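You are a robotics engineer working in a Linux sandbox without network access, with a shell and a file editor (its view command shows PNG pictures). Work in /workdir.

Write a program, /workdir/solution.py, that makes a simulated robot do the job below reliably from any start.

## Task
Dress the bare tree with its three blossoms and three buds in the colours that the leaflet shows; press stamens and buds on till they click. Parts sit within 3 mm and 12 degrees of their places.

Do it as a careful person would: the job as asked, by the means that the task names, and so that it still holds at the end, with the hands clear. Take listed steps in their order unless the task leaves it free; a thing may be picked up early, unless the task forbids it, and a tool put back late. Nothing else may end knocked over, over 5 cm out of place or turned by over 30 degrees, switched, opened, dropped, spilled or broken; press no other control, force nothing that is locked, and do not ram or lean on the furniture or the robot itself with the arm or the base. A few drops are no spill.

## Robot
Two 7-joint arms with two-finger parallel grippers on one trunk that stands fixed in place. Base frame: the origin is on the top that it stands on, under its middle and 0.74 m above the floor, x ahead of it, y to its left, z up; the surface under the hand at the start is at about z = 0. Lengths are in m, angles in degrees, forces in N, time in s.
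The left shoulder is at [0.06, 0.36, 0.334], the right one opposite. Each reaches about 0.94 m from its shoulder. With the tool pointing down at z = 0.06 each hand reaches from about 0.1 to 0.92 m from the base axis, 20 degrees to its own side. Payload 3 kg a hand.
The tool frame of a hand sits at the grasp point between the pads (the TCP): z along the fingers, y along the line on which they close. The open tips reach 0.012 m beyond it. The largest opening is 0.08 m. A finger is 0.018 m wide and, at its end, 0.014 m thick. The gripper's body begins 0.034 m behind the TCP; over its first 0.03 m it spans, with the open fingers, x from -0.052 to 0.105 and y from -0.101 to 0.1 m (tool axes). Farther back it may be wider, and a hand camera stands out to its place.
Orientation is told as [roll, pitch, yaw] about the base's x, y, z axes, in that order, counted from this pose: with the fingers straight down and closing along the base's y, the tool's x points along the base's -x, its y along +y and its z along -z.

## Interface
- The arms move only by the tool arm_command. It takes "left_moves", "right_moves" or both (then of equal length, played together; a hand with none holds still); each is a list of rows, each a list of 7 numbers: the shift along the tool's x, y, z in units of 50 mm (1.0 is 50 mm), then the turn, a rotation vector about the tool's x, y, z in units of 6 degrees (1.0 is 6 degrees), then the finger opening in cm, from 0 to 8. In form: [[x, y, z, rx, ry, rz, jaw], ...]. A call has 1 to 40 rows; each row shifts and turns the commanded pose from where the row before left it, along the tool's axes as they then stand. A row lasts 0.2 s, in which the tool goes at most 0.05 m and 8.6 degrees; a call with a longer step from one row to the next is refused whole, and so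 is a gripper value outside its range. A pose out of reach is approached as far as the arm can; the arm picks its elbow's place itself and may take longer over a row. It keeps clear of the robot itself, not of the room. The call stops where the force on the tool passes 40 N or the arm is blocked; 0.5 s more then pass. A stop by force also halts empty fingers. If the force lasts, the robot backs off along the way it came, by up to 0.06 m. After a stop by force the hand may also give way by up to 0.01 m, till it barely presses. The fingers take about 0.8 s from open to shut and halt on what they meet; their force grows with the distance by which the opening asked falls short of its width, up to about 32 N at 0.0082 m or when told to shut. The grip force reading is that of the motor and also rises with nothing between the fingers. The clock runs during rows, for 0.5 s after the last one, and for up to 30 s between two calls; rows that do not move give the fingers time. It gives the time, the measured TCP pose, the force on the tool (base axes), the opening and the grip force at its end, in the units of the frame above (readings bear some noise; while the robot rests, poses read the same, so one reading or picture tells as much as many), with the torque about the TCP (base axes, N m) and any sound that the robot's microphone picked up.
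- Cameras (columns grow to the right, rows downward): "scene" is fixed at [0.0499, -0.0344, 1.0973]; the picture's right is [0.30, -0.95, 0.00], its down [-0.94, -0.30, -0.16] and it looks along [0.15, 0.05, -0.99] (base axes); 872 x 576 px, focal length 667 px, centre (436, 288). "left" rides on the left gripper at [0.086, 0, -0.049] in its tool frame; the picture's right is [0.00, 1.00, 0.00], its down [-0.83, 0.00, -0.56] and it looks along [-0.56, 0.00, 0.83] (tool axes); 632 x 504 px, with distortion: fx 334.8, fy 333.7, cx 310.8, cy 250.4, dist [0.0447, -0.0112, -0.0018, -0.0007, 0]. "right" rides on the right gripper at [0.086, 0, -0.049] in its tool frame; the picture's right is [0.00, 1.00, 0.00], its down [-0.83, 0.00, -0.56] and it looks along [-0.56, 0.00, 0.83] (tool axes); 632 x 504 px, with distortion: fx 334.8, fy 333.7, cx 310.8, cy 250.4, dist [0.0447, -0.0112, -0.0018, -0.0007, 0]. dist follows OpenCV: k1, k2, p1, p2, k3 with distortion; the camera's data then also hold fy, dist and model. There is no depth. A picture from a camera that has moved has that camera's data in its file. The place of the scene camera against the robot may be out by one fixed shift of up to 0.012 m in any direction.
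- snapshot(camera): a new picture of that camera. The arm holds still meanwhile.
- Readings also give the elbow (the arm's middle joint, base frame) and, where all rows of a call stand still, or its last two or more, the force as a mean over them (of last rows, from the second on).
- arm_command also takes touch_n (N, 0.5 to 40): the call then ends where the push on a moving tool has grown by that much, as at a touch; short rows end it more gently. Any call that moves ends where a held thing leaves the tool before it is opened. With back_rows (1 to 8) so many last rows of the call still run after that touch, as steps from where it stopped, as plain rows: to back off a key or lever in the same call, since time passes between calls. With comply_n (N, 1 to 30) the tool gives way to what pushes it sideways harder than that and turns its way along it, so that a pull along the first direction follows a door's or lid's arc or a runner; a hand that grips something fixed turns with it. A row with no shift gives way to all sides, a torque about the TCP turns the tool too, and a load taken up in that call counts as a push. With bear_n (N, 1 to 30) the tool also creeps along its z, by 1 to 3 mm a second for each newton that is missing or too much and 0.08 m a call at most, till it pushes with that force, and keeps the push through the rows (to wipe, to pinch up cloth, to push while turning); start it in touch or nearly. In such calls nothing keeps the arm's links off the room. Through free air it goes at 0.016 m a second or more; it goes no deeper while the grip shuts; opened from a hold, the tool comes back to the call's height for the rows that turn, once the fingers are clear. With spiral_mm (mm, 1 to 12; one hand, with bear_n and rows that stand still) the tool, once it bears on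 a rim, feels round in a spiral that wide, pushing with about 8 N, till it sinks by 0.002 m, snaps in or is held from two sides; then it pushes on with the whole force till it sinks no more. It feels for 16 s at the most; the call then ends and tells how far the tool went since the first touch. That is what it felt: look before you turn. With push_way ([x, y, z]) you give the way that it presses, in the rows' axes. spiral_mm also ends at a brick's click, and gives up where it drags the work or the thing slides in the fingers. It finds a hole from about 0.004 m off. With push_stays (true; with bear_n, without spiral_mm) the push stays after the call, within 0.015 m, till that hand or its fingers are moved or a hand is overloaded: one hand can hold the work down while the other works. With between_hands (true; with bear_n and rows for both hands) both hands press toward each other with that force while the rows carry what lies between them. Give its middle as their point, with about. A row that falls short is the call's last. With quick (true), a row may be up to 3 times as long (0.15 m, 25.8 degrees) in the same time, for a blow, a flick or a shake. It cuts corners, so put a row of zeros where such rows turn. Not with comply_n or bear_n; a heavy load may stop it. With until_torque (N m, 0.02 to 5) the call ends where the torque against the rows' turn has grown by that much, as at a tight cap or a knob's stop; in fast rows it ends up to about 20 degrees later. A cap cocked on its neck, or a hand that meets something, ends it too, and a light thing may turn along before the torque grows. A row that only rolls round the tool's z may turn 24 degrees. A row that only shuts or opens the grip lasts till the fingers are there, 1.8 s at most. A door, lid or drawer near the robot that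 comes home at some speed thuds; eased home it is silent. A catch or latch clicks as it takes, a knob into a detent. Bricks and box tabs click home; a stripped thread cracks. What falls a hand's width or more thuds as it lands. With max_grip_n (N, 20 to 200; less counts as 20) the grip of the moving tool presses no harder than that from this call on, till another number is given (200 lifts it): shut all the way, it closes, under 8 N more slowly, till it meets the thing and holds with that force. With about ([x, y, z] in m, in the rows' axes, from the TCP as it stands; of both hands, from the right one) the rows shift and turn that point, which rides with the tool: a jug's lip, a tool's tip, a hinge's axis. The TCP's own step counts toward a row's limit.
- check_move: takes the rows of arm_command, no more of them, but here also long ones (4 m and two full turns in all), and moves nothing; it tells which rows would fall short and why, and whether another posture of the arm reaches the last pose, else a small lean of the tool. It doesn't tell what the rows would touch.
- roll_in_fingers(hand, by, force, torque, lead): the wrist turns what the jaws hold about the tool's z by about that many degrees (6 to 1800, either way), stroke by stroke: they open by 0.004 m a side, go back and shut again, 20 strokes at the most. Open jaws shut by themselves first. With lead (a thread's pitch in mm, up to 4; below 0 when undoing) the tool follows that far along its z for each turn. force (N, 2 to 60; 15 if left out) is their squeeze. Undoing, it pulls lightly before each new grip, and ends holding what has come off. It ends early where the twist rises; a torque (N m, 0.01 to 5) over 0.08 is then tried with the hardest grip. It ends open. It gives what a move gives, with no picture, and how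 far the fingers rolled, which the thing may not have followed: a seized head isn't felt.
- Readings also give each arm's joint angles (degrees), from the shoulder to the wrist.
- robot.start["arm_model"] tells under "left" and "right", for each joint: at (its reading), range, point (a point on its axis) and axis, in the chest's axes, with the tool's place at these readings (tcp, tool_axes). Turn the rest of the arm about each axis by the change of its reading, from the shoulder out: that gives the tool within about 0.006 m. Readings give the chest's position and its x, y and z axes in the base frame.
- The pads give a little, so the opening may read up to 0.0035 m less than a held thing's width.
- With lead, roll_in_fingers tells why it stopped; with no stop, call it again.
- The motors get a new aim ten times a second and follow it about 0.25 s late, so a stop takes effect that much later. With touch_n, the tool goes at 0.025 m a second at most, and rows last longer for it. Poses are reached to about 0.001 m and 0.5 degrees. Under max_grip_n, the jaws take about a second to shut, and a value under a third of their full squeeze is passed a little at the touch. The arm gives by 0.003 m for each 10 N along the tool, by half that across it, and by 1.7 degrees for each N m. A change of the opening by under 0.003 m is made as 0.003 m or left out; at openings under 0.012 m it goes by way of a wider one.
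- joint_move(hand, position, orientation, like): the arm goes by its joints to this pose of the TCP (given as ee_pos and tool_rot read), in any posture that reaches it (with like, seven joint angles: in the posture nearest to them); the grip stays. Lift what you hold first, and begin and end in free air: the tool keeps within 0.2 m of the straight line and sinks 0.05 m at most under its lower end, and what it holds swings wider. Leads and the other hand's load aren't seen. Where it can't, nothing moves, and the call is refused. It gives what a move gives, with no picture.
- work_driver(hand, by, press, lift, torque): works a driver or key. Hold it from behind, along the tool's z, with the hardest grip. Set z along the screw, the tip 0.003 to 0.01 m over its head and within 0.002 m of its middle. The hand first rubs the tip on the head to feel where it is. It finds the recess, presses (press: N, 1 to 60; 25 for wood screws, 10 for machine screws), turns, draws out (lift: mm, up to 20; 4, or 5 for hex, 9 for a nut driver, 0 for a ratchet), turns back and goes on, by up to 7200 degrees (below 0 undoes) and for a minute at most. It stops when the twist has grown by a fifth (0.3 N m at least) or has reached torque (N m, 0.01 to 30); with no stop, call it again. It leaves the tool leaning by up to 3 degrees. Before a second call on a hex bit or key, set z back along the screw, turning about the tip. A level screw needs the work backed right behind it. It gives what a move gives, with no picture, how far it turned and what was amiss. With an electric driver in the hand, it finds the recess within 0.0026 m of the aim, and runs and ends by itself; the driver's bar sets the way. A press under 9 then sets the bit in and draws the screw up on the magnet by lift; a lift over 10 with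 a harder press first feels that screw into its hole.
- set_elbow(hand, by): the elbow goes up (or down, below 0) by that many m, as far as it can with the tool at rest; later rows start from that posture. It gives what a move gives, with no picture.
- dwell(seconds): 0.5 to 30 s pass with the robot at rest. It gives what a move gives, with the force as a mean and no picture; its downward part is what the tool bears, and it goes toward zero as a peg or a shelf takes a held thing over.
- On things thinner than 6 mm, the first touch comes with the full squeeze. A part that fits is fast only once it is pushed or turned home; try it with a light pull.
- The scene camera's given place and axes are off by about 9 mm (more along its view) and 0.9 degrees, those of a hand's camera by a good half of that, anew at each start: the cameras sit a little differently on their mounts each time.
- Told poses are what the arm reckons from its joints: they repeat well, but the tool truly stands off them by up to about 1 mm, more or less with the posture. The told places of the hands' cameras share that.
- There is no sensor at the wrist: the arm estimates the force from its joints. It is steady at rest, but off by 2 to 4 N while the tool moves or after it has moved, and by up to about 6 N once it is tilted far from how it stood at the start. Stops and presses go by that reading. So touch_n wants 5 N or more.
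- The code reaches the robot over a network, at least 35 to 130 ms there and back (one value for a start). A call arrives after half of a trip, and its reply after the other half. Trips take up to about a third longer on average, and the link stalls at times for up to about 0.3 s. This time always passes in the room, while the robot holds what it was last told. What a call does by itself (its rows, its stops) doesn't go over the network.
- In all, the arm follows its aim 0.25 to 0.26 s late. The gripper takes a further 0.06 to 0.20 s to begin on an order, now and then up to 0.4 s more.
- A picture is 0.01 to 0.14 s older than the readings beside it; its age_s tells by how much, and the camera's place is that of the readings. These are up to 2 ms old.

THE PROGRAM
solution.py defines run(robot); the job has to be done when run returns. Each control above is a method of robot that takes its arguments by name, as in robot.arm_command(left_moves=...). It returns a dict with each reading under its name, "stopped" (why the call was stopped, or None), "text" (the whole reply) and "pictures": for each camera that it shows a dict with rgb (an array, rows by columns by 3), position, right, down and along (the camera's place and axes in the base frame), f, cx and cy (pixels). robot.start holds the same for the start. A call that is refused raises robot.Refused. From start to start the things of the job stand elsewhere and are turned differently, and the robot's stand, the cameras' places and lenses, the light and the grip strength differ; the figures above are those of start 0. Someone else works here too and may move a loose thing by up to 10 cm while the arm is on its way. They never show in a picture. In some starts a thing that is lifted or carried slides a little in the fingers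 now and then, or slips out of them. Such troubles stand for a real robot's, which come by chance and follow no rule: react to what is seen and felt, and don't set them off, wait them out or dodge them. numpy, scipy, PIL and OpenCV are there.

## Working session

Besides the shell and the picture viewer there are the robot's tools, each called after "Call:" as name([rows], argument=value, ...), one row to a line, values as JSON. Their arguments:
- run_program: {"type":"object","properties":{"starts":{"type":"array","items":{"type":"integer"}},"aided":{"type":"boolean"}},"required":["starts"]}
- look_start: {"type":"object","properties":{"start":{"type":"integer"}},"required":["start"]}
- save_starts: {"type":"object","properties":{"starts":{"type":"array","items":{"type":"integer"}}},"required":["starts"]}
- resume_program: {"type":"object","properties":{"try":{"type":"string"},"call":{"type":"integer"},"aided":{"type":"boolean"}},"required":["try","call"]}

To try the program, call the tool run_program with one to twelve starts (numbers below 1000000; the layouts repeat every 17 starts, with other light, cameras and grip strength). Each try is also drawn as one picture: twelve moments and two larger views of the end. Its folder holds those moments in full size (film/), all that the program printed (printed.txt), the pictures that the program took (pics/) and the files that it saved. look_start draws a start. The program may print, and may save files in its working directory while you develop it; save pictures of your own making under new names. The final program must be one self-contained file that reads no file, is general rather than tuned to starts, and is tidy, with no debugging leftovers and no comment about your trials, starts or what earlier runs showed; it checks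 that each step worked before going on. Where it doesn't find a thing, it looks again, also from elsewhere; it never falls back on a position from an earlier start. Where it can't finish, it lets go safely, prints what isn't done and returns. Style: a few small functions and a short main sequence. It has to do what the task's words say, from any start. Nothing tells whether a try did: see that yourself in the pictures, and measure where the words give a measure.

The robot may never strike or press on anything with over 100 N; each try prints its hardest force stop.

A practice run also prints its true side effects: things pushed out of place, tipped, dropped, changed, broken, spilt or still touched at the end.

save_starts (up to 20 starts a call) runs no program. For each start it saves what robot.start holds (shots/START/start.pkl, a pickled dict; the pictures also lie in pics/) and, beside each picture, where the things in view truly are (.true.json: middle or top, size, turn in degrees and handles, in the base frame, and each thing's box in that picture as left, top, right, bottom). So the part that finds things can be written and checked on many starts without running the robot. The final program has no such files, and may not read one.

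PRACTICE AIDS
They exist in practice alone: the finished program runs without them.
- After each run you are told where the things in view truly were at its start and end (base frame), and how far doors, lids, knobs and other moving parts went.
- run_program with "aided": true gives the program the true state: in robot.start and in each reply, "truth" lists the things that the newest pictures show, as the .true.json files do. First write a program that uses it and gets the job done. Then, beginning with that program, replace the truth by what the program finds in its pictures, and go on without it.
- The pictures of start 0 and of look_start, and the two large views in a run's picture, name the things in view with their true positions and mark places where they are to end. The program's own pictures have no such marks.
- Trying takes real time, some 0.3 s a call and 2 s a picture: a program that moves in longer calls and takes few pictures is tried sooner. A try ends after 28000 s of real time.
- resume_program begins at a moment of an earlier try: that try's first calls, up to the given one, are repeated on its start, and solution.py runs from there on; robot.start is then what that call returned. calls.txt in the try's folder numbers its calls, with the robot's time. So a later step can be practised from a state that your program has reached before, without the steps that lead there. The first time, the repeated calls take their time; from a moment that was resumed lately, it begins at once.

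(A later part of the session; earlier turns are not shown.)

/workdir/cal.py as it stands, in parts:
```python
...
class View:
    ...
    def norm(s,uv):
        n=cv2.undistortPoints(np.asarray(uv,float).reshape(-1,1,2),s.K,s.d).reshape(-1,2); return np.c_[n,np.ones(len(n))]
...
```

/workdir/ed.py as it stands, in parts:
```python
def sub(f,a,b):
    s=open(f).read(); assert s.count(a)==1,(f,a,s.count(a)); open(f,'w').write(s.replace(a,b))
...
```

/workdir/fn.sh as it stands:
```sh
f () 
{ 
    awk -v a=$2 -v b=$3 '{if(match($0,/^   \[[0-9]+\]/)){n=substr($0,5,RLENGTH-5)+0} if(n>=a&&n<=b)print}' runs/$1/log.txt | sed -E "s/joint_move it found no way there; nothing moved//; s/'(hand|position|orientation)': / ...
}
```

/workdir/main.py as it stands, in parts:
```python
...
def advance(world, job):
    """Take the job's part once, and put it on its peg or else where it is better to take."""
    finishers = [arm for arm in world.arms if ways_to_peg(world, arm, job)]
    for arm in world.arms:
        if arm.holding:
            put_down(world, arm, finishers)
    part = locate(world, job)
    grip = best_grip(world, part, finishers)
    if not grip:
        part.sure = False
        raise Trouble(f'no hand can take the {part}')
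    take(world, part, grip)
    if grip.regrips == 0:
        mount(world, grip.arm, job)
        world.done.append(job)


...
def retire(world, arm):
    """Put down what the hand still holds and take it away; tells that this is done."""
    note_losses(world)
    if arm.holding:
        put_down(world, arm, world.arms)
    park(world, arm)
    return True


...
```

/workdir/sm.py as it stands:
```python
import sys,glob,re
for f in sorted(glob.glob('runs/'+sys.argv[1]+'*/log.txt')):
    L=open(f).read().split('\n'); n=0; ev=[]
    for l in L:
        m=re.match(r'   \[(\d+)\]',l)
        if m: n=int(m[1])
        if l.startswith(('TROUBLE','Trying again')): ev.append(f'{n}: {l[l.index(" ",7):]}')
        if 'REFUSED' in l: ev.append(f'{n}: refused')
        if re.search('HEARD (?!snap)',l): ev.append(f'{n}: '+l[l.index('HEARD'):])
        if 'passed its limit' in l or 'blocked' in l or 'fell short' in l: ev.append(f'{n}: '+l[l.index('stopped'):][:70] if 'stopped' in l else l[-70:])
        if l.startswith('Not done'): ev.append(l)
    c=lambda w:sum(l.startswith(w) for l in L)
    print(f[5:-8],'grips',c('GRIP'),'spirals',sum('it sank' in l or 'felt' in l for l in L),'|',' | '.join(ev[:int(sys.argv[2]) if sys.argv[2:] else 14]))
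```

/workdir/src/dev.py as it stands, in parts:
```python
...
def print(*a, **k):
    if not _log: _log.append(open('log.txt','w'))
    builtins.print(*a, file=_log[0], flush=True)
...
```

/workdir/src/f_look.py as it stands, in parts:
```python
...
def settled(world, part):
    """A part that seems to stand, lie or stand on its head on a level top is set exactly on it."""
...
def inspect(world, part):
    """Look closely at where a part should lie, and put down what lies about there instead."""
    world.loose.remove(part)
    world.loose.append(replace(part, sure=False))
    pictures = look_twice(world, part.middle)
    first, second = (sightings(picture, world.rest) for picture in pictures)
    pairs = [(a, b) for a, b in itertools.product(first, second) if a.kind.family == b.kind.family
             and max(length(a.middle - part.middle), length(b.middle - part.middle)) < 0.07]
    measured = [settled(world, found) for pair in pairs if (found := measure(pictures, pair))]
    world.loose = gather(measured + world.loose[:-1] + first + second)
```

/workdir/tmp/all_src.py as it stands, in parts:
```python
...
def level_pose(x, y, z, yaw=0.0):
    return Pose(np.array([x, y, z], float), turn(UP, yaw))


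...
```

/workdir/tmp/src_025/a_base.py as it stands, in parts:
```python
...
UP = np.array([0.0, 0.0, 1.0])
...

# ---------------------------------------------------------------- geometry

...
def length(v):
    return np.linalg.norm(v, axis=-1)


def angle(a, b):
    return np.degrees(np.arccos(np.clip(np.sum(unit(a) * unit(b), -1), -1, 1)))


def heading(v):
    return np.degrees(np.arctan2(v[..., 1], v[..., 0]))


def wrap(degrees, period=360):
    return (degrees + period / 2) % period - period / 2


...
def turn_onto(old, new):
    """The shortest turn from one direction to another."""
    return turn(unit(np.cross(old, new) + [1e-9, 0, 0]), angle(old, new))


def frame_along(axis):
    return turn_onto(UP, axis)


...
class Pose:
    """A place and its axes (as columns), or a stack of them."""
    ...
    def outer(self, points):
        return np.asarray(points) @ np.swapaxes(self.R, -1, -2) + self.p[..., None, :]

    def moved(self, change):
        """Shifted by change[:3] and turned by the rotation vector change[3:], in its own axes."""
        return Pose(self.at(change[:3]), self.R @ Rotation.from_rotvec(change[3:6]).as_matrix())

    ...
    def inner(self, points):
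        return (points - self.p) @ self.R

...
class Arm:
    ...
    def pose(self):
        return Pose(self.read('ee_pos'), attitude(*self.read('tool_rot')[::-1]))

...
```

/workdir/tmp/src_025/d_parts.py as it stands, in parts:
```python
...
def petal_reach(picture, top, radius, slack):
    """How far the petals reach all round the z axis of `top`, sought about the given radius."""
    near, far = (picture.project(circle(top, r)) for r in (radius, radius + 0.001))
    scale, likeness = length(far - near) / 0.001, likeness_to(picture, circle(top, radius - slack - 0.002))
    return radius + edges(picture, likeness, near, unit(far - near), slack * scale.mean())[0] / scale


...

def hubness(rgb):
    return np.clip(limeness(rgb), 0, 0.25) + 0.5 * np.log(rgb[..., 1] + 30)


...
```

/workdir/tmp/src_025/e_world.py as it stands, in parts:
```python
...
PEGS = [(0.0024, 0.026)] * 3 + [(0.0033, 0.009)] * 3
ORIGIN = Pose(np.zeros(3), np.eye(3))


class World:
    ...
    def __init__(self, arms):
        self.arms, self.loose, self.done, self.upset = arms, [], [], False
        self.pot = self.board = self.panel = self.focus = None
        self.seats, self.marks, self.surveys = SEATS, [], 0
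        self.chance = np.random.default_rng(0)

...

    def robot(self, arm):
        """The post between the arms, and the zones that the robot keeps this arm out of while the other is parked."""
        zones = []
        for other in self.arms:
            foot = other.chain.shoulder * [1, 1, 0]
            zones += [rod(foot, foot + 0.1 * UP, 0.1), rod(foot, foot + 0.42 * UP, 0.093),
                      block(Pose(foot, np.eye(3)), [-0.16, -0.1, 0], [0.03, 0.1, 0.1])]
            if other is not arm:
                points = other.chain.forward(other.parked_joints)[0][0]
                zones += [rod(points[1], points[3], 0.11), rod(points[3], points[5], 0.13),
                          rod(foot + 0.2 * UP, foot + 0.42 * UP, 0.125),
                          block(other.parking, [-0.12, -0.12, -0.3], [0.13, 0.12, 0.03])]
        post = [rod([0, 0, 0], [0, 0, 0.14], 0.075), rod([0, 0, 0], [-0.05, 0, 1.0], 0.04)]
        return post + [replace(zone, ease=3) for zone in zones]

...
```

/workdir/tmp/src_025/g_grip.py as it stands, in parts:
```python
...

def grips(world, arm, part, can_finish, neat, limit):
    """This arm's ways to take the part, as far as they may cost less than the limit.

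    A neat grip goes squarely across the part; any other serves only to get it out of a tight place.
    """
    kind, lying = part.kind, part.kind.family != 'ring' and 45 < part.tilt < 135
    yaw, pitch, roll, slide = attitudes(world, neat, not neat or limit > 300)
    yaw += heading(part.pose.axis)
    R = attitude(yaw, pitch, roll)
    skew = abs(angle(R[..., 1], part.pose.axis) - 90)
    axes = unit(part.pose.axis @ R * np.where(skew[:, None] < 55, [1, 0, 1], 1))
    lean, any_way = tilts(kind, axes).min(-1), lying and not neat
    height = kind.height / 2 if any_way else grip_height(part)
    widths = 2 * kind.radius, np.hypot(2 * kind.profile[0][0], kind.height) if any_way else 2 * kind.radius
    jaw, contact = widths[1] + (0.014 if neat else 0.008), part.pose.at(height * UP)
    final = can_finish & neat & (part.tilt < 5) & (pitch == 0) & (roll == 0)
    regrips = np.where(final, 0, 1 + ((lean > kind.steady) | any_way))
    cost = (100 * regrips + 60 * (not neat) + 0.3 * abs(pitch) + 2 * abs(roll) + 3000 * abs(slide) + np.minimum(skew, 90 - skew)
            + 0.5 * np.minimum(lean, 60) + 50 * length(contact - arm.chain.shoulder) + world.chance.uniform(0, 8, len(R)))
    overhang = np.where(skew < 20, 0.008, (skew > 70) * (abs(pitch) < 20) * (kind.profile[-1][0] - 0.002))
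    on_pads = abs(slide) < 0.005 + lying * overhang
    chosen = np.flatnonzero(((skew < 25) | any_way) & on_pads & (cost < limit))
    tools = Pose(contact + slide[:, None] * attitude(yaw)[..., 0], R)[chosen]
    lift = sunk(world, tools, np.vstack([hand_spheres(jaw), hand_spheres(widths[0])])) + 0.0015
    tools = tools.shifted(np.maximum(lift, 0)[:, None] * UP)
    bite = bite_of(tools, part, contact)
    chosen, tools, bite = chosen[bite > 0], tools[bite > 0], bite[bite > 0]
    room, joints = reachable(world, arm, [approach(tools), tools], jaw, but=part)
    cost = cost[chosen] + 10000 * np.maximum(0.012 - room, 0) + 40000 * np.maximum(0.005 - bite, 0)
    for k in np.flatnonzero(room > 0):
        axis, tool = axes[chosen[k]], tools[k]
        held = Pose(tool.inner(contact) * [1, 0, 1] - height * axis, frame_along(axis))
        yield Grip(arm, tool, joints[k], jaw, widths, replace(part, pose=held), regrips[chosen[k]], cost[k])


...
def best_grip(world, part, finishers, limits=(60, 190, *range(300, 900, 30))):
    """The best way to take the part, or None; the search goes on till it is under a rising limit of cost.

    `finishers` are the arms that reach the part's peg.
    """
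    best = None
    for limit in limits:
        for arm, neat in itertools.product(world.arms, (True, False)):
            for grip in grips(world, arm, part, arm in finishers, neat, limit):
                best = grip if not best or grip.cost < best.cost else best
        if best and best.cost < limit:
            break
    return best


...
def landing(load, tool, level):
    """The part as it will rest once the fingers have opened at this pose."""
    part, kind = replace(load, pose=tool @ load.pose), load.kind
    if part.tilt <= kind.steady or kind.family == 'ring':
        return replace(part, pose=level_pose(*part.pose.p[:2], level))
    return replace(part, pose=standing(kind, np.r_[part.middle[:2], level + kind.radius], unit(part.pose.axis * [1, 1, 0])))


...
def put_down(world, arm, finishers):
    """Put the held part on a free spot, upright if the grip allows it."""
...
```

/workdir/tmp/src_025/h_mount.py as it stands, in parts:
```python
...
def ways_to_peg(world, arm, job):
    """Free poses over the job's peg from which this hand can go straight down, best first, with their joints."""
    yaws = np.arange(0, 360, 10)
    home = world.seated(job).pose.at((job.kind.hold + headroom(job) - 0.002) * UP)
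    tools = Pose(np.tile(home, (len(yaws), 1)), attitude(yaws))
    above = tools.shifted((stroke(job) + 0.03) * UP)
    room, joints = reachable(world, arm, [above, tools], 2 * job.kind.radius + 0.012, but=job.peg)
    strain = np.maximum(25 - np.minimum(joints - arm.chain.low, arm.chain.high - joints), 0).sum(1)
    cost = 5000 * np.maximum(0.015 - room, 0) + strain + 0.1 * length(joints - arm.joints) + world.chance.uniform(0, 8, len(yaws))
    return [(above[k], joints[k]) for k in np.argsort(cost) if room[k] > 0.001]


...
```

View /workdir/tmp/sheet.png

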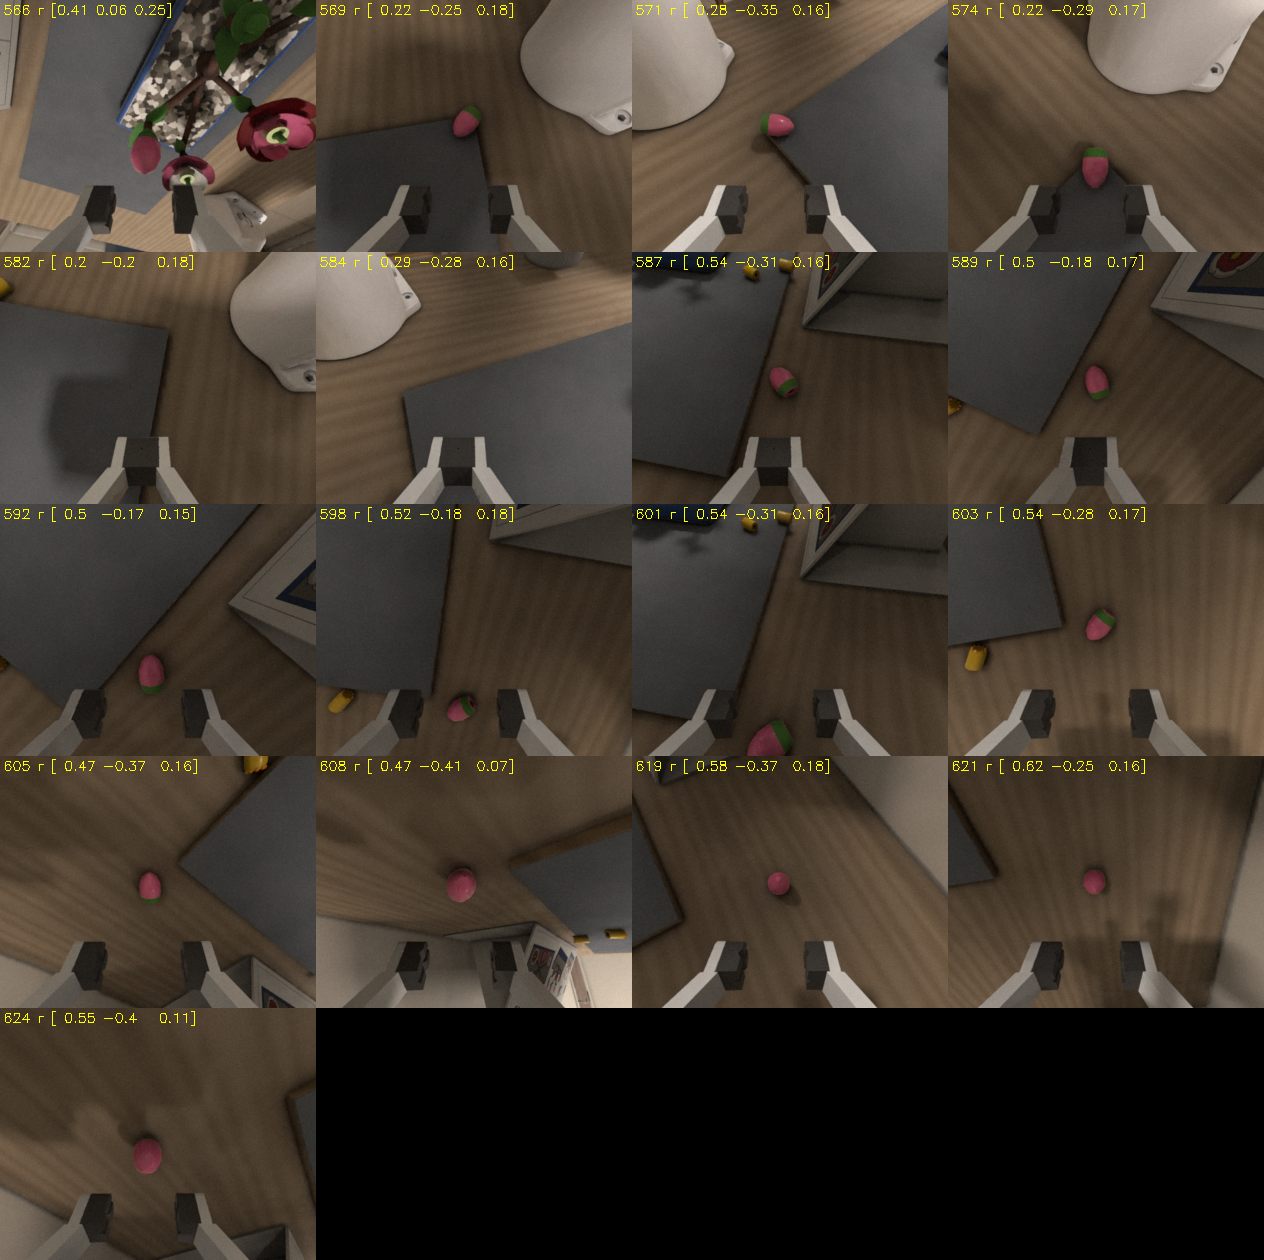

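```bash
cd /workdir && grep -n -i "slipped\|left the tool\|leaves\|thud\|dropped" runs/01[6-9]*/log.txt runs/02*/log.txt | cut -c1-260 | head -30; python sm.py 019; python sm.py 020; python sm.py 021
```

```text
runs/018_start1/log.txt:281:   [261] t=394.9 joint left [0.391, 0.2727, 0.0859] [-0.2, 17.6, -58.1] F[-1.1, 0.4, -1.3] w=0.0 err 24.3 dq 65.5 J [14, 4, 4, 157, -21, 35, -22] stopped (left hand): the held thing left the tool; the commanded pose is now the measu
runs/018_start1/log.txt:409:   [363] t=563.6 joint left [0.4345, 0.2439, 0.0859] [0.0, 1.8, -167.5] F[-0.2, 0.3, -0.9] w=0.0 err 119.8 dq 167.2 J [18, 6, -1, 158, -3, 14, -148] stopped (left hand): the held thing left the tool; the commanded pose is now the me
runs/018_start2/log.txt:518:   [438] t=699.2 joint left [0.3707, 0.3708, 0.0684] [0.1, 52.3, -60.0] F[1.3, 1.0, -2.4] w=0.0138 err 0.9 dq 1.1 J [18, 18, -3, 146, -37, 64, -13]  HEARD thud
runs/019_start1/log.txt:301:   [264] t=405.4 arm_c left [0.4015, 0.2488, 0.073] [0.0, -27.9, 130.0] F[-1.6, -1.6, -1.6] w=0.0  stopped in row 5 (left hand): the held thing left the tool; the commanded pose is now the  
runs/020_start0/log.txt:40:   [56] t=72.4 joint left [0.4031, 0.2723, 0.0778] [0.5, -3.7, 40.4] F[-0.5, -1.0, 1.2] w=0.0 err 63.3 dq 230.0 J [21, 4, -8, 164, -15, 10, 68] stopped (left hand): the held thing left the tool; the commanded pose is now the measured
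runs/020_start0/log.txt:41:TROUBLE the pink large ring has slipped out of the fingers
runs/020_start0/log.txt:390:   [360] t=573.5 joint left [0.4146, 0.0755, 0.1084] [0.4, -0.2, 42.8] F[-0.9, -0.7, 3.4] w=0.0 err 353.1 dq 41.7 J [38, 10, 1, 146, -1, 25, 82] stopped (left hand): the held thing left the tool; the commanded pose is now the measur
runs/020_start0/log.txt:391:TROUBLE the yellow stamen has slipped out of the fingers
runs/021_start8/log.txt:211:TROUBLE the pink small ring has slipped in the fingers
runs/022_start8/log.txt:87:   [93] t=197.7 joint left [0.4625, 0.3466, 0.2086] [-0.1, -17.3, -109.3] F[-0.6, -1.2, 0.3] w=0.0 err 222.1 dq 121.1 J [-2, -10, -1, 149, 21, 50, -127] stopped (left hand): the held thing left the tool; the commanded pose is now the
runs/022_start8/log.txt:88:TROUBLE the red small ring has slipped out of the fingers
runs/024_start8/log.txt:431:   [379] t=809.6 arm_c right [0.3602, -0.1806, 0.0545] [-0.4, 52.0, -90.0] F[1.8, -0.3, -2.1] w=0.0  stopped in row 5 (right hand): the held thing left the tool; the commanded pose is now the 
019_start1 grips 19 spirals 2 | 194:  the red small ring has moved; trying again | 264:  the yellow stamen did not come up; trying again | 332:  the right arm finds no free way; trying again | 332:  the right arm finds no free way; trying again | 332:  the right arm finds no free way; trying again | 332:  the right arm finds no free way; trying again | 332:  the right arm finds no free way; trying again | 332:  the right arm finds no free way; trying again | 332:  the right arm finds no free way; trying again | 332:  the right arm finds no free way; trying again | 332:  the right arm finds no free way; trying again | 332:  the right arm finds no free way; trying again | 332:  the right arm finds no free way; trying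 again | 332:  the right arm finds no free way; trying again
019_start2 grips 26 spirals 3 | 423: refused | 425: refused | 427: refused | 429: refused | 431: refused | 433: refused | 433:  the right arm finds no free way; trying again | 434: refused | 436: refused | 438: refused | 440: refused | 442: refused | 444: refused | 444:  the right arm finds no free way; trying again
019_start3 grips 31 spirals 4 | 145:  the white large ring on peg 3 sticks; trying again | 158:  the white large ring has moved; trying again | 289: refused | 344: refused | 384: refused | 386: refused | 388: refused | 390: refused | 392: refused | 423:  the pink bud has moved; trying again | 434:  the pink bud has moved; trying again | 445:  the pink bud has moved; trying again | 456:  the pink bud has moved; trying again | 468:  the pink bud has moved; trying again
020_start0 grips 29 spirals 16 | 56:  the pink large ring has slipped out of the fingers | 239: refused | 360:  the yellow stamen has slipped out of the fingers | 430: refused | 471:  the fingers missed the pink bud
020_start4 grips 26 spirals 12 | 327:  no hand can take the yellow stamen | 331:  no hand can take the yellow stamen | 335:  no hand can take the yellow stamen | 339:  no hand can take the yellow stamen | 343:  no hand can take the yellow stamen | 347:  no hand can take the yellow stamen | 352:  no hand can take the yellow stamen | 357:  no hand can take the yellow stamen | 362:  no hand can take the yellow stamen | 366:  no hand can take the yellow stamen | 370:  no hand can take the yellow stamen | 374:  no hand can take the yellow stamen | 378:  no hand can take the yellow stamen | 382:  no hand can take the yellow stamen
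020_start5 grips 26 spirals 4 | 486:  the fingers missed the pink bud | 499:  the fingers missed the pink bud
020_start7 grips 30 spirals 12 | 247:  the fingers missed the yellow stamen | 306:  no hand can take the yellow stamen | 308: refused | 309: refused | 310: refused | 310:  the right arm finds no free way
021_start10 grips 25 spirals 8 | 519: refused
021_start11 grips 24 spirals 8 | 244: refused | 439: refused | 441: refused | 442: refused | 444: refused | 445: refused | 447: refused | 447:  the left arm finds no free way | 448: refused | 450: refused | 451: refused | 453: refused | 454: refused | 456: refused
021_start6 grips 0 spirals 0 | 
021_start8 grips 23 spirals 2 | 204:  the pink small ring has slipped in the fingers | 266: refused
021_start9 grips 23 spirals 4 | 
```

```bash
cd /workdir && cat > jspeed.py <<'EOF'
import re,glob,numpy as np,ast
R=[]
for f in glob.glob('runs/02[01]*/log.txt'):
    last={}; prev=None
    for l in open(f):
        m=re.match(r'   \[(\d+)\] t=([\d.]+) (\w+) (\w+) (\[.*?\]) ',l)
        if not m: continue
        n,t,k,h,p=int(m[1]),float(m[2]),m[3],m[4],np.array(ast.literal_eval(m[5])); j=re.search(r'J (\[.*?\])',l); j=np.array(ast.literal_eval(j[1])) if j else None
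        if k=='joint' and prev and prev[0]==n-1 and prev[2]==h and prev[4] is not None and 'stopped' not in l: R.append((t-prev[1],np.linalg.norm(p-prev[3]),abs(j-prev[4])[:4].max(),abs(j-prev[4])[4:].max()))
        prev=(n,t,h,p,j)
R=np.array(R); print(len(R))
for lo,hi in((0,.03),(.03,.06),(.06,.1),(.1,.15),(.15,.2),(.2,.3),(.3,.5),(.5,1)):
    r=R[(R[:,1]>lo)&(R[:,1]<=hi)]
    if len(r): print(lo,hi,len(r),np.percentile(r[:,0],[0,50,100]).round(1), r[r[:,0].argmin()].round(2))
for lo,hi in((0,10),(10,20),(20,40),(40,80),(80,160),(160,400)):
    q=R[:,2:].max(1); r=R[(q>lo)&(q<=hi)]
    if len(r): print(lo,hi,len(r),np.percentile(r[:,0],[0,50,100]).round(1))
EOF
python jspeed.py; grep -h REFUSED runs/021*/log.txt | cut -c1-330 | head -5
```

```text
441
0 0.03 19 [0.8 0.9 3.4] [0.8  0.02 3.   4.  ]
0.03 0.06 64 [0.9 1.1 4.9] [0.9  0.06 8.   6.  ]
0.06 0.1 103 [0.9 1.2 5.9] [0.9  0.07 5.   7.  ]
0.1 0.15 76 [1.  1.5 6.3] [1.   0.12 9.   5.  ]
0.15 0.2 45 [1.1 1.5 5.4] [ 1.1   0.16 13.   16.  ]
0.2 0.3 42 [1.3 1.9 4.7] [ 1.3   0.21 19.   24.  ]
0.3 0.5 46 [1.6 2.3 3.5] [ 1.6   0.33 31.   37.  ]
0.5 1 46 [2.1 2.8 5.5] [ 2.1   0.56 45.   57.  ]
0 10 77 [0.8 1.  1.7]
10 20 95 [1.  1.2 2.2]
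20 40 90 [1.2 1.5 2.5]
40 80 108 [1.7 2.4 3.5]
80 160 59 [2.6 3.6 5.2]
160 400 12 [4.6 5.1 6.3]
   [519] REFUSED joint_move it found no way there; nothing moved {'hand': 'right', 'position': [0.335, -0.342, 0.117], 'orientation': [6.641, 50.655, -91.458], 'like': [-20.134, -5.267, -0.096, 168.737, 67.856, 55.623, 14.411]}
   [244] REFUSED joint_move it found no way there; nothing moved {'hand': 'right', 'position': [0.372, -0.47, 0.068], 'orientation': [0.0, -28.0, 180.0], 'like': [-15.216, 11.28, -1.256, 149.595, -10.235, 46.594, -187.645]}
   [439] REFUSED joint_move it found no way there; nothing moved {'hand': 'left', 'position': [0.451, -0.331, 0.076], 'orientation': [0.0, 52.0, 60.0], 'like': [39.184, 61.969, 21.993, 72.565, 49.401, 40.75, 70.265]}
   [441] REFUSED joint_move it found no way there; nothing moved {'hand': 'left', 'position': [0.451, -0.331, 0.076], 'orientation': [0.0, 52.0, 60.0], 'like': [39.184, 61.969, 21.993, 72.565, 49.401, 40.75, 70.265]}
   [442] REFUSED joint_move it found no way there; nothing moved {'hand': 'left', 'position': [0.451, -0.331, 0.076], 'orientation': [0.0, 52.0, 60.0], 'like': [39.184, 61.969, 21.993, 72.565, 49.401, 40.75, 70.265]}
```

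```bash
cd /workdir && . fn.sh; for x in "018_start1 255 275" "019_start1 260 272" "020_start0 356 372" "024_start8 372 392"; do set -- $x; echo "== $x"; f $1 $2 $3 150 | grep -v "^track\|^still"; done
```

```text
== 018_start1 255 275
   [255] arm_c left [0.3994, 0.2613, 0.025] [0.0, -27.9, 140.4] w=0.0129   
   [256] arm_c left [0.409, 0.2534, 0.0731] [0.1, -27.9, 140.4] w=0.0129   
   [257] REFUSED  {'left', [0.411, 0.279, 0.074], [0.0, 52.0, 60.0], 'like': [-9.881, 19.572, 5.424, 141.851, 44.895, 62.703, 18.356]}
   [258] joint left [0.4418, 0.2541, 0.0844] [0.1, -27.9, 140.4] w=0.0129 err 0.3 dq 2.4 J [18, 16, 1, 138, -12, 53, -191]  
   [259] REFUSED  {'left', [0.411, 0.279, 0.074], [0.0, 52.0, 60.0], 'like': [-9.881, 19.572, 5.424, 141.851, 44.895, 62.703, 18.356]}
   [260] joint left [0.4091, 0.2535, 0.12] [0.0, -27.9, 140.4] w=0.0129 err 0.1 dq 2.8 J [19, 7, 2, 144, -11, 56, -191]  
   [261] joint left [0.391, 0.2727, 0.0859] [-0.2, 17.6, -58.1] w=0.0 err 24.3 dq 65.5 J [14, 4, 4, 157, -21, 35, -22] stopped (left hand): the held t
TROUBLE the left arm stopped on its way; trying again
   [262] joint left [0.4001, 0.4002, 0.6204] [0.0, 0.1, 0.0] w=0.0 err 0.5 dq 0.5 J [-6, -31, 0, 106, 0, 105, -6]  
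   [263] joint right [0.4864, -0.003, 0.1102] [-0.1, 4.9, 40.0] w=0.0496 err 0.4 dq 1.0 J [39, 23, 1, 122, -1, 40, 0]  
   [265] joint right [0.4667, 0.0659, 0.1536] [0.1, 4.9, 160.1] w=0.0496 err 0.4 dq 2.0 J [46, 20, 0, 120, -8, 38, -107]  
   [266] joint right [0.4891, -0.002, 0.1096] [0.1, 4.9, 160.0] w=0.0496 err 0.9 dq 1.4 J [41, 22, -1, 127, -8, 29, -113]  
measure stamen 0.2 0.92
GRIP yellow stamen [0.4965 0.004  0.0155] [-0.8222 -0.5657  0.0634] right regrips 2 cost 342
   [268] arm_c right [0.4891, -0.0021, 0.1101] [0.1, 4.9, 160.0] w=0.0279   
   [269] joint right [0.5209, 0.0139, 0.164] [-0.1, -0.1, 34.7] w=0.0279 err 0.2 dq 2.1 J [41, 20, -2, 118, 1, 42, 4]  
   [270] joint right [0.4831, -0.0052, 0.0723] [-0.1, -0.2, 34.7] w=0.0279 err 0.3 dq 0.7 J [40, 26, 0, 126, -1, 27, 6]  
   [272] arm_c right [0.4838, -0.005, 0.0222] [-0.1, -0.1, 34.7] w=0.0279   
   [273] arm_c right [0.4838, -0.0051, 0.0221] [-0.1, -0.1, 34.7] w=0.0133   
   [274] arm_c right [0.4834, -0.0056, 0.0728] [-0.1, -0.1, 34.7] w=0.0133   
   [275] joint right [0.4829, -0.0056, 0.12] [-0.1, 0.0, 34.7] w=0.0133 err 0.5 dq 1.1 J [39, 20, 1, 127, -1, 33, 6]  
== 019_start1 260 272
   [260] joint left [0.4017, 0.2483, 0.0736] [0.0, -27.9, 130.0] w=0.0269 err 0.3 dq 1.9 J [23, 13, 0, 146, -17, 48, -193]  
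   [262] arm_c left [0.3939, 0.2581, 0.0249] [0.0, -28.0, 130.1] w=0.0269   
   [263] arm_c left [0.3939, 0.258, 0.0249] [0.0, -27.9, 130.0] w=0.0129   
   [264] arm_c left [0.4015, 0.2488, 0.073] [0.0, -27.9, 130.0] w=0.0  stopped in row 5 (left hand): the held thing left the tool; the commanded pose 
TROUBLE the yellow stamen did not come up; trying again
   [265] joint left [0.3998, 0.4003, 0.6201] [0.2, -0.1, -0.2] w=0.0 err 0.4 dq 0.3 J [-7, -32, 0, 106, 0, 105, -7]  
   [266] joint right [0.5087, 0.0058, 0.1071] [0.1, 20.1, 20.0] w=0.05 err 0.7 dq 0.3 J [36, 33, 1, 104, 6, 62, 14]  
   [268] joint right [0.4977, -0.0705, 0.1927] [0.2, 20.0, 20.0] w=0.05 err 0.7 dq 0.8 J [32, 17, 0, 115, 5, 68, 10]  
   [269] joint right [0.4891, -0.003, 0.1098] [-0.1, 4.9, 139.9] w=0.05 err 0.5 dq 2.8 J [40, 22, 1, 126, -10, 32, -91]  
measure stamen 0.3 0.95
GRIP yellow stamen [0.4964 0.0039 0.0162] [-0.8269 -0.5617  0.0291] right regrips 2 cost 343
   [271] arm_c right [0.4894, -0.0033, 0.1097] [-0.1, 4.9, 139.9] w=0.0282   
   [272] joint right [0.5296, -0.0908, 0.1804] [0.0, -0.1, 34.1] w=0.0282 err 0.7 dq 0.3 J [30, 11, 0, 129, 0, 40, -4]  
== 020_start0 356 372
   [357] arm_c left [0.3989, 0.1533, 0.0299] [-0.2, 0.0, 59.8] w=0.0277   
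   [358] arm_c left [0.3988, 0.1533, 0.0298] [-0.2, 0.0, 59.8] w=0.0129   
   [359] arm_c left [0.3979, 0.1531, 0.0799] [-0.2, -0.1, 59.9] w=0.0129   
   [360] joint left [0.4146, 0.0755, 0.1084] [0.4, -0.2, 42.8] w=0.0 err 353.1 dq 41.7 J [38, 10, 1, 146, -1, 25, 82] stopped (left hand): the held th
TROUBLE the yellow stamen has slipped out of the fingers
   [361] joint left [0.414, 0.0749, 0.1099] [0.2, 4.9, 0.0] w=0.0 err 1.2 dq 2.7 J [35, 10, 4, 144, 4, 30, 34]  
   [363] joint left [0.4643, 0.1167, 0.0833] [0.1, 50.1, 40.0] w=0.0 err 1.2 dq 0.4 J [10, 29, 7, 122, 40, 67, 28]  
measure stamen 0.1 0.77
GRIP yellow stamen [0.4106 0.1133 0.009 ] [0. 0. 1.] left regrips 0 cost 27
   [365] arm_c left [0.4643, 0.1165, 0.0842] [0.1, 50.0, 39.9] w=0.028   
   [366] joint left [0.4647, 0.1165, 0.1192] [0.1, 49.9, 39.9] w=0.028 err 0.9 dq 1.7 J [10, 24, 7, 123, 40, 70, 30]  
   [367] joint left [0.4112, 0.1133, 0.0799] [0.1, -0.1, -19.8] w=0.028 err 0.7 dq 1.1 J [34, 12, 1, 150, -1, 18, 16]  
   [369] arm_c left [0.4115, 0.1132, 0.0299] [0.1, -0.1, -19.8] w=0.028   
   [370] arm_c left [0.4115, 0.1132, 0.03] [0.1, -0.1, -19.8] w=0.0129   
   [371] arm_c left [0.4109, 0.1132, 0.08] [0.1, -0.1, -19.8] w=0.0129   
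   [372] joint left [0.4762, 0.0265, 0.1465] [-3.2, -10.2, -18.8] w=0.0129 err 0.7 dq 2.4 J [37, 12, 2, 138, -2, 19, 22]  
== 024_start8 372 392
   [372] joint right [0.437, -0.1828, 0.0735] [0.0, -28.1, 179.3] w=0.0349 err 0.3 dq 2.6 J [17, 20, 4, 134, 11, 53, -166]  
   [374] arm_c right [0.4242, -0.1823, 0.0246] [0.1, -28.1, 179.3] w=0.0349   
   [375] arm_c right [0.4243, -0.1824, 0.0246] [0.0, -28.1, 179.2] w=0.0205   
   [376] arm_c right [0.4371, -0.1822, 0.073] [0.1, -28.1, 179.2] w=0.0205   
   [377] joint right [0.437, -0.1821, 0.1799] [-0.1, 0.1, 179.2] w=0.0205 err 0.2 dq 0.1 J [25, -7, 0, 153, 0, 34, -154]  
   [378] joint right [0.36, -0.1917, 0.0732] [-0.4, 52.0, -90.1] w=0.0205 err 0.5 dq 0.4 J [8, 10, 4, 160, 93, 50, 14]  
   [379] arm_c right [0.3602, -0.1806, 0.0545] [-0.4, 52.0, -90.0] w=0.0  stopped in row 5 (right hand): the held thing left the tool; the commanded p
   [380] arm_c right [0.3592, -0.1921, 0.0735] [-0.4, 51.9, -90.1] w=0.0   
Trying again: the pink bud did not get down to its spot.
   [381] joint right [0.3911, -0.2478, 0.0842] [0.2, 50.2, -60.1] w=0.0 err 0.3 dq 0.8 J [-3, 15, 4, 147, 50, 60, 19]  
   [383] joint right [0.3579, -0.1917, 0.1104] [0.2, 4.9, 0.2] w=0.0 err 0.6 dq 0.4 J [30, -4, 0, 164, 6, 24, 24]  
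measure pink bud 0.95 [ 0.342  -0.2457  0.0206] [0.2625 0.9645 0.0284]
GRIP pink bud [ 0.3379 -0.2605  0.0196] [0.2626 0.9649 0.    ] right regrips 1 cost 150
   [385] arm_c right [0.3579, -0.192, 0.1102] [0.2, 5.0, 0.1] w=0.0349   
   [386] joint right [0.348, -0.2332, 0.0736] [0.3, -28.0, -115.4] w=0.0349 err 0.5 dq 1.3 J [30, 7, -1, 155, -23, 44, -195]  
   [388] arm_c right [0.3426, -0.2446, 0.025] [0.3, -28.0, -115.5] w=0.0349   
   [389] arm_c right [0.3425, -0.2446, 0.0251] [0.3, -28.0, -115.4] w=0.0205   
   [390] arm_c right [0.3476, -0.2332, 0.0727] [0.3, -28.0, -115.5] w=0.0205   
   [391] joint right [0.3265, -0.1975, 0.2082] [4.9, 40.1, 109.7] w=0.0205 err 0.3 dq 2.7 J [44, -15, 4, 156, -33, 69, -39]  
   [392] joint right [0.3088, -0.2306, 0.0742] [-0.2, 52.1, 120.0] w=0.0205 err 0.4 dq 2.4 J [51, 9, -1, 161, -63, 56, -11]  
```

```bash
cd /workdir && python - <<'EOF'
from ed import *
# --- petal phase
sub('src/d_parts.py','''def hubness(rgb):''','''def with_petals(pictures, part):
    """The same part; a ring has its x axis turned towards the tip of one of its five petals."""
    top = part.pose @ Pose((part.kind.height - 0.002) * UP, np.eye(3))
    if part.kind.family != 'ring':
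        return part
    reach = sum(petal_reach(picture, top, part.kind.radius - 0.001, 0.003) for picture in pictures)
    return replace(part, pose=part.pose.moved(np.r_[0, 0, 0, 0, 0, -np.angle(np.fft.fft(reach)[5]) / 5]))


def hubness(rgb):''')
sub('src/d_parts.py','''    top = part.pose @ Pose((part.kind.height - 0.002) * UP, np.eye(3))
    if part.kind.family != 'ring':
        return part
''','''    if part.kind.family != 'ring':
        return part
    top = part.pose @ Pose((part.kind.height - 0.002) * UP, np.eye(3))
''')
sub('src/f_look.py',"measured = [settled(world, found) for pair","measured = [with_petals(pictures, settled(world, found)) for pair")
sub('src/e_world.py',"ORIGIN = Pose(np.zeros(3), np.eye(3))\n","PETAL_HEADING = -85\nORIGIN = Pose(np.zeros(3), np.eye(3))\n")
sub('src/e_world.py','''    def robot(self, arm):''','''    def mistwist(self, kind, headings):
        """By how much a ring with a petal at these headings is turned against the leaflet's drawing."""
        return (kind.family == 'ring') * abs(wrap(headings - heading(self.pot.R[:, 0]) - PETAL_HEADING, 72))

    def robot(self, arm):''')
sub('src/g_grip.py',"def grips(world, arm, part, can_finish, neat, limit):","def grips(world, arm, part, peg_yaws, neat, limit):")
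sub('src/g_grip.py',"    final = can_finish & neat & (part.tilt < 5) & (pitch == 0) & (roll == 0)\n",
"""    final = (len(peg_yaws) > 0) & neat & (part.tilt < 5) & (pitch == 0) & (roll == 0)
    twist = world.mistwist(kind, heading(part.pose.R[:, 0]) + np.subtract.outer(peg_yaws, yaw)).min(0, initial=36)
""")
sub('src/g_grip.py',"""+ world.chance.uniform(0, 8, len(R)))
    overhang""","""+ world.chance.uniform(0, 8, len(R))
            + 3 * final * twist)
    overhang""")
sub('src/g_grip.py',"""        held = Pose(tool.inner(contact) * [1, 0, 1] - height * axis, frame_along(axis))
""","""        free = tool.inverse @ part.pose
        held = Pose(tool.inner(contact) * [1, 0, 1] - height * axis, turn_onto(free.axis, axis) @ free.R)
""")
sub('src/g_grip.py',"`finishers` are the arms that reach the part's peg.","`finishers` tells for each arm at which yaws its hand gets to the part's peg.")
sub('src/g_grip.py',"arm in finishers, neat","finishers[arm], neat")
sub('src/g_grip.py',"level_pose(*part.pose.p[:2], level))","level_pose(*part.pose.p[:2], level, heading(part.pose.R[:, 0])))")
sub('src/h_mount.py',"yaws = np.arange(0, 360, 10)","yaws = np.arange(0, 360, 5)")
sub('src/h_mount.py',"""    cost = 5000 * np.maximum(0.015 - room, 0) + strain + 0.1 * length(joints - arm.joints) + world.chance.uniform(0, 8, len(yaws))
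""","""    twist = world.mistwist(job.kind, heading((tools @ arm.load.pose).R[..., 0])) if arm.load else 0
    cost = (5000 * np.maximum(0.015 - room, 0) + strain + 0.8 * twist ** 2 + 0.1 * length(joints - arm.joints)
            + world.chance.uniform(0, 8, len(yaws)))
""")
sub('main.py',"    finishers = [arm for arm in world.arms if ways_to_peg(world, arm, job)]\n",
"    finishers = {arm: [heading(tool.R[:, 1]) - 90 for tool, _ in ways_to_peg(world, arm, job)[:16]] for arm in world.arms}\n")
sub('main.py',"put_down(world, arm, world.arms)","put_down(world, arm, dict.fromkeys(world.arms, [0]))")

# --- memory of failed picks, early end of a fruitless search
sub('src/a_base.py','''# ---------------------------------------------------------------- geometry''','''class Missing(Trouble):
    """A part is nowhere to be seen; other jobs go first."""


# ---------------------------------------------------------------- geometry''')
sub('src/e_world.py',"self.arms, self.loose, self.done, self.upset = arms, [], [], False","self.arms, self.loose, self.done, self.snags, self.upset = arms, [], [], [], False")
EOF
grep -n "upset" main.py src/*.py
```

```text
main.py:27:    world.upset = False
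main.py:32:    """Find everything afresh after an upset."""
main.py:43:    world.upset = False
main.py:94:        world.upset |= isinstance(trouble, Upset)
main.py:105:        attempt(world, *([take_stock] if world.upset else [advance, job]))
src/e_world.py:94:        self.arms, self.loose, self.done, self.snags, self.upset = arms, [], [], [], False
```

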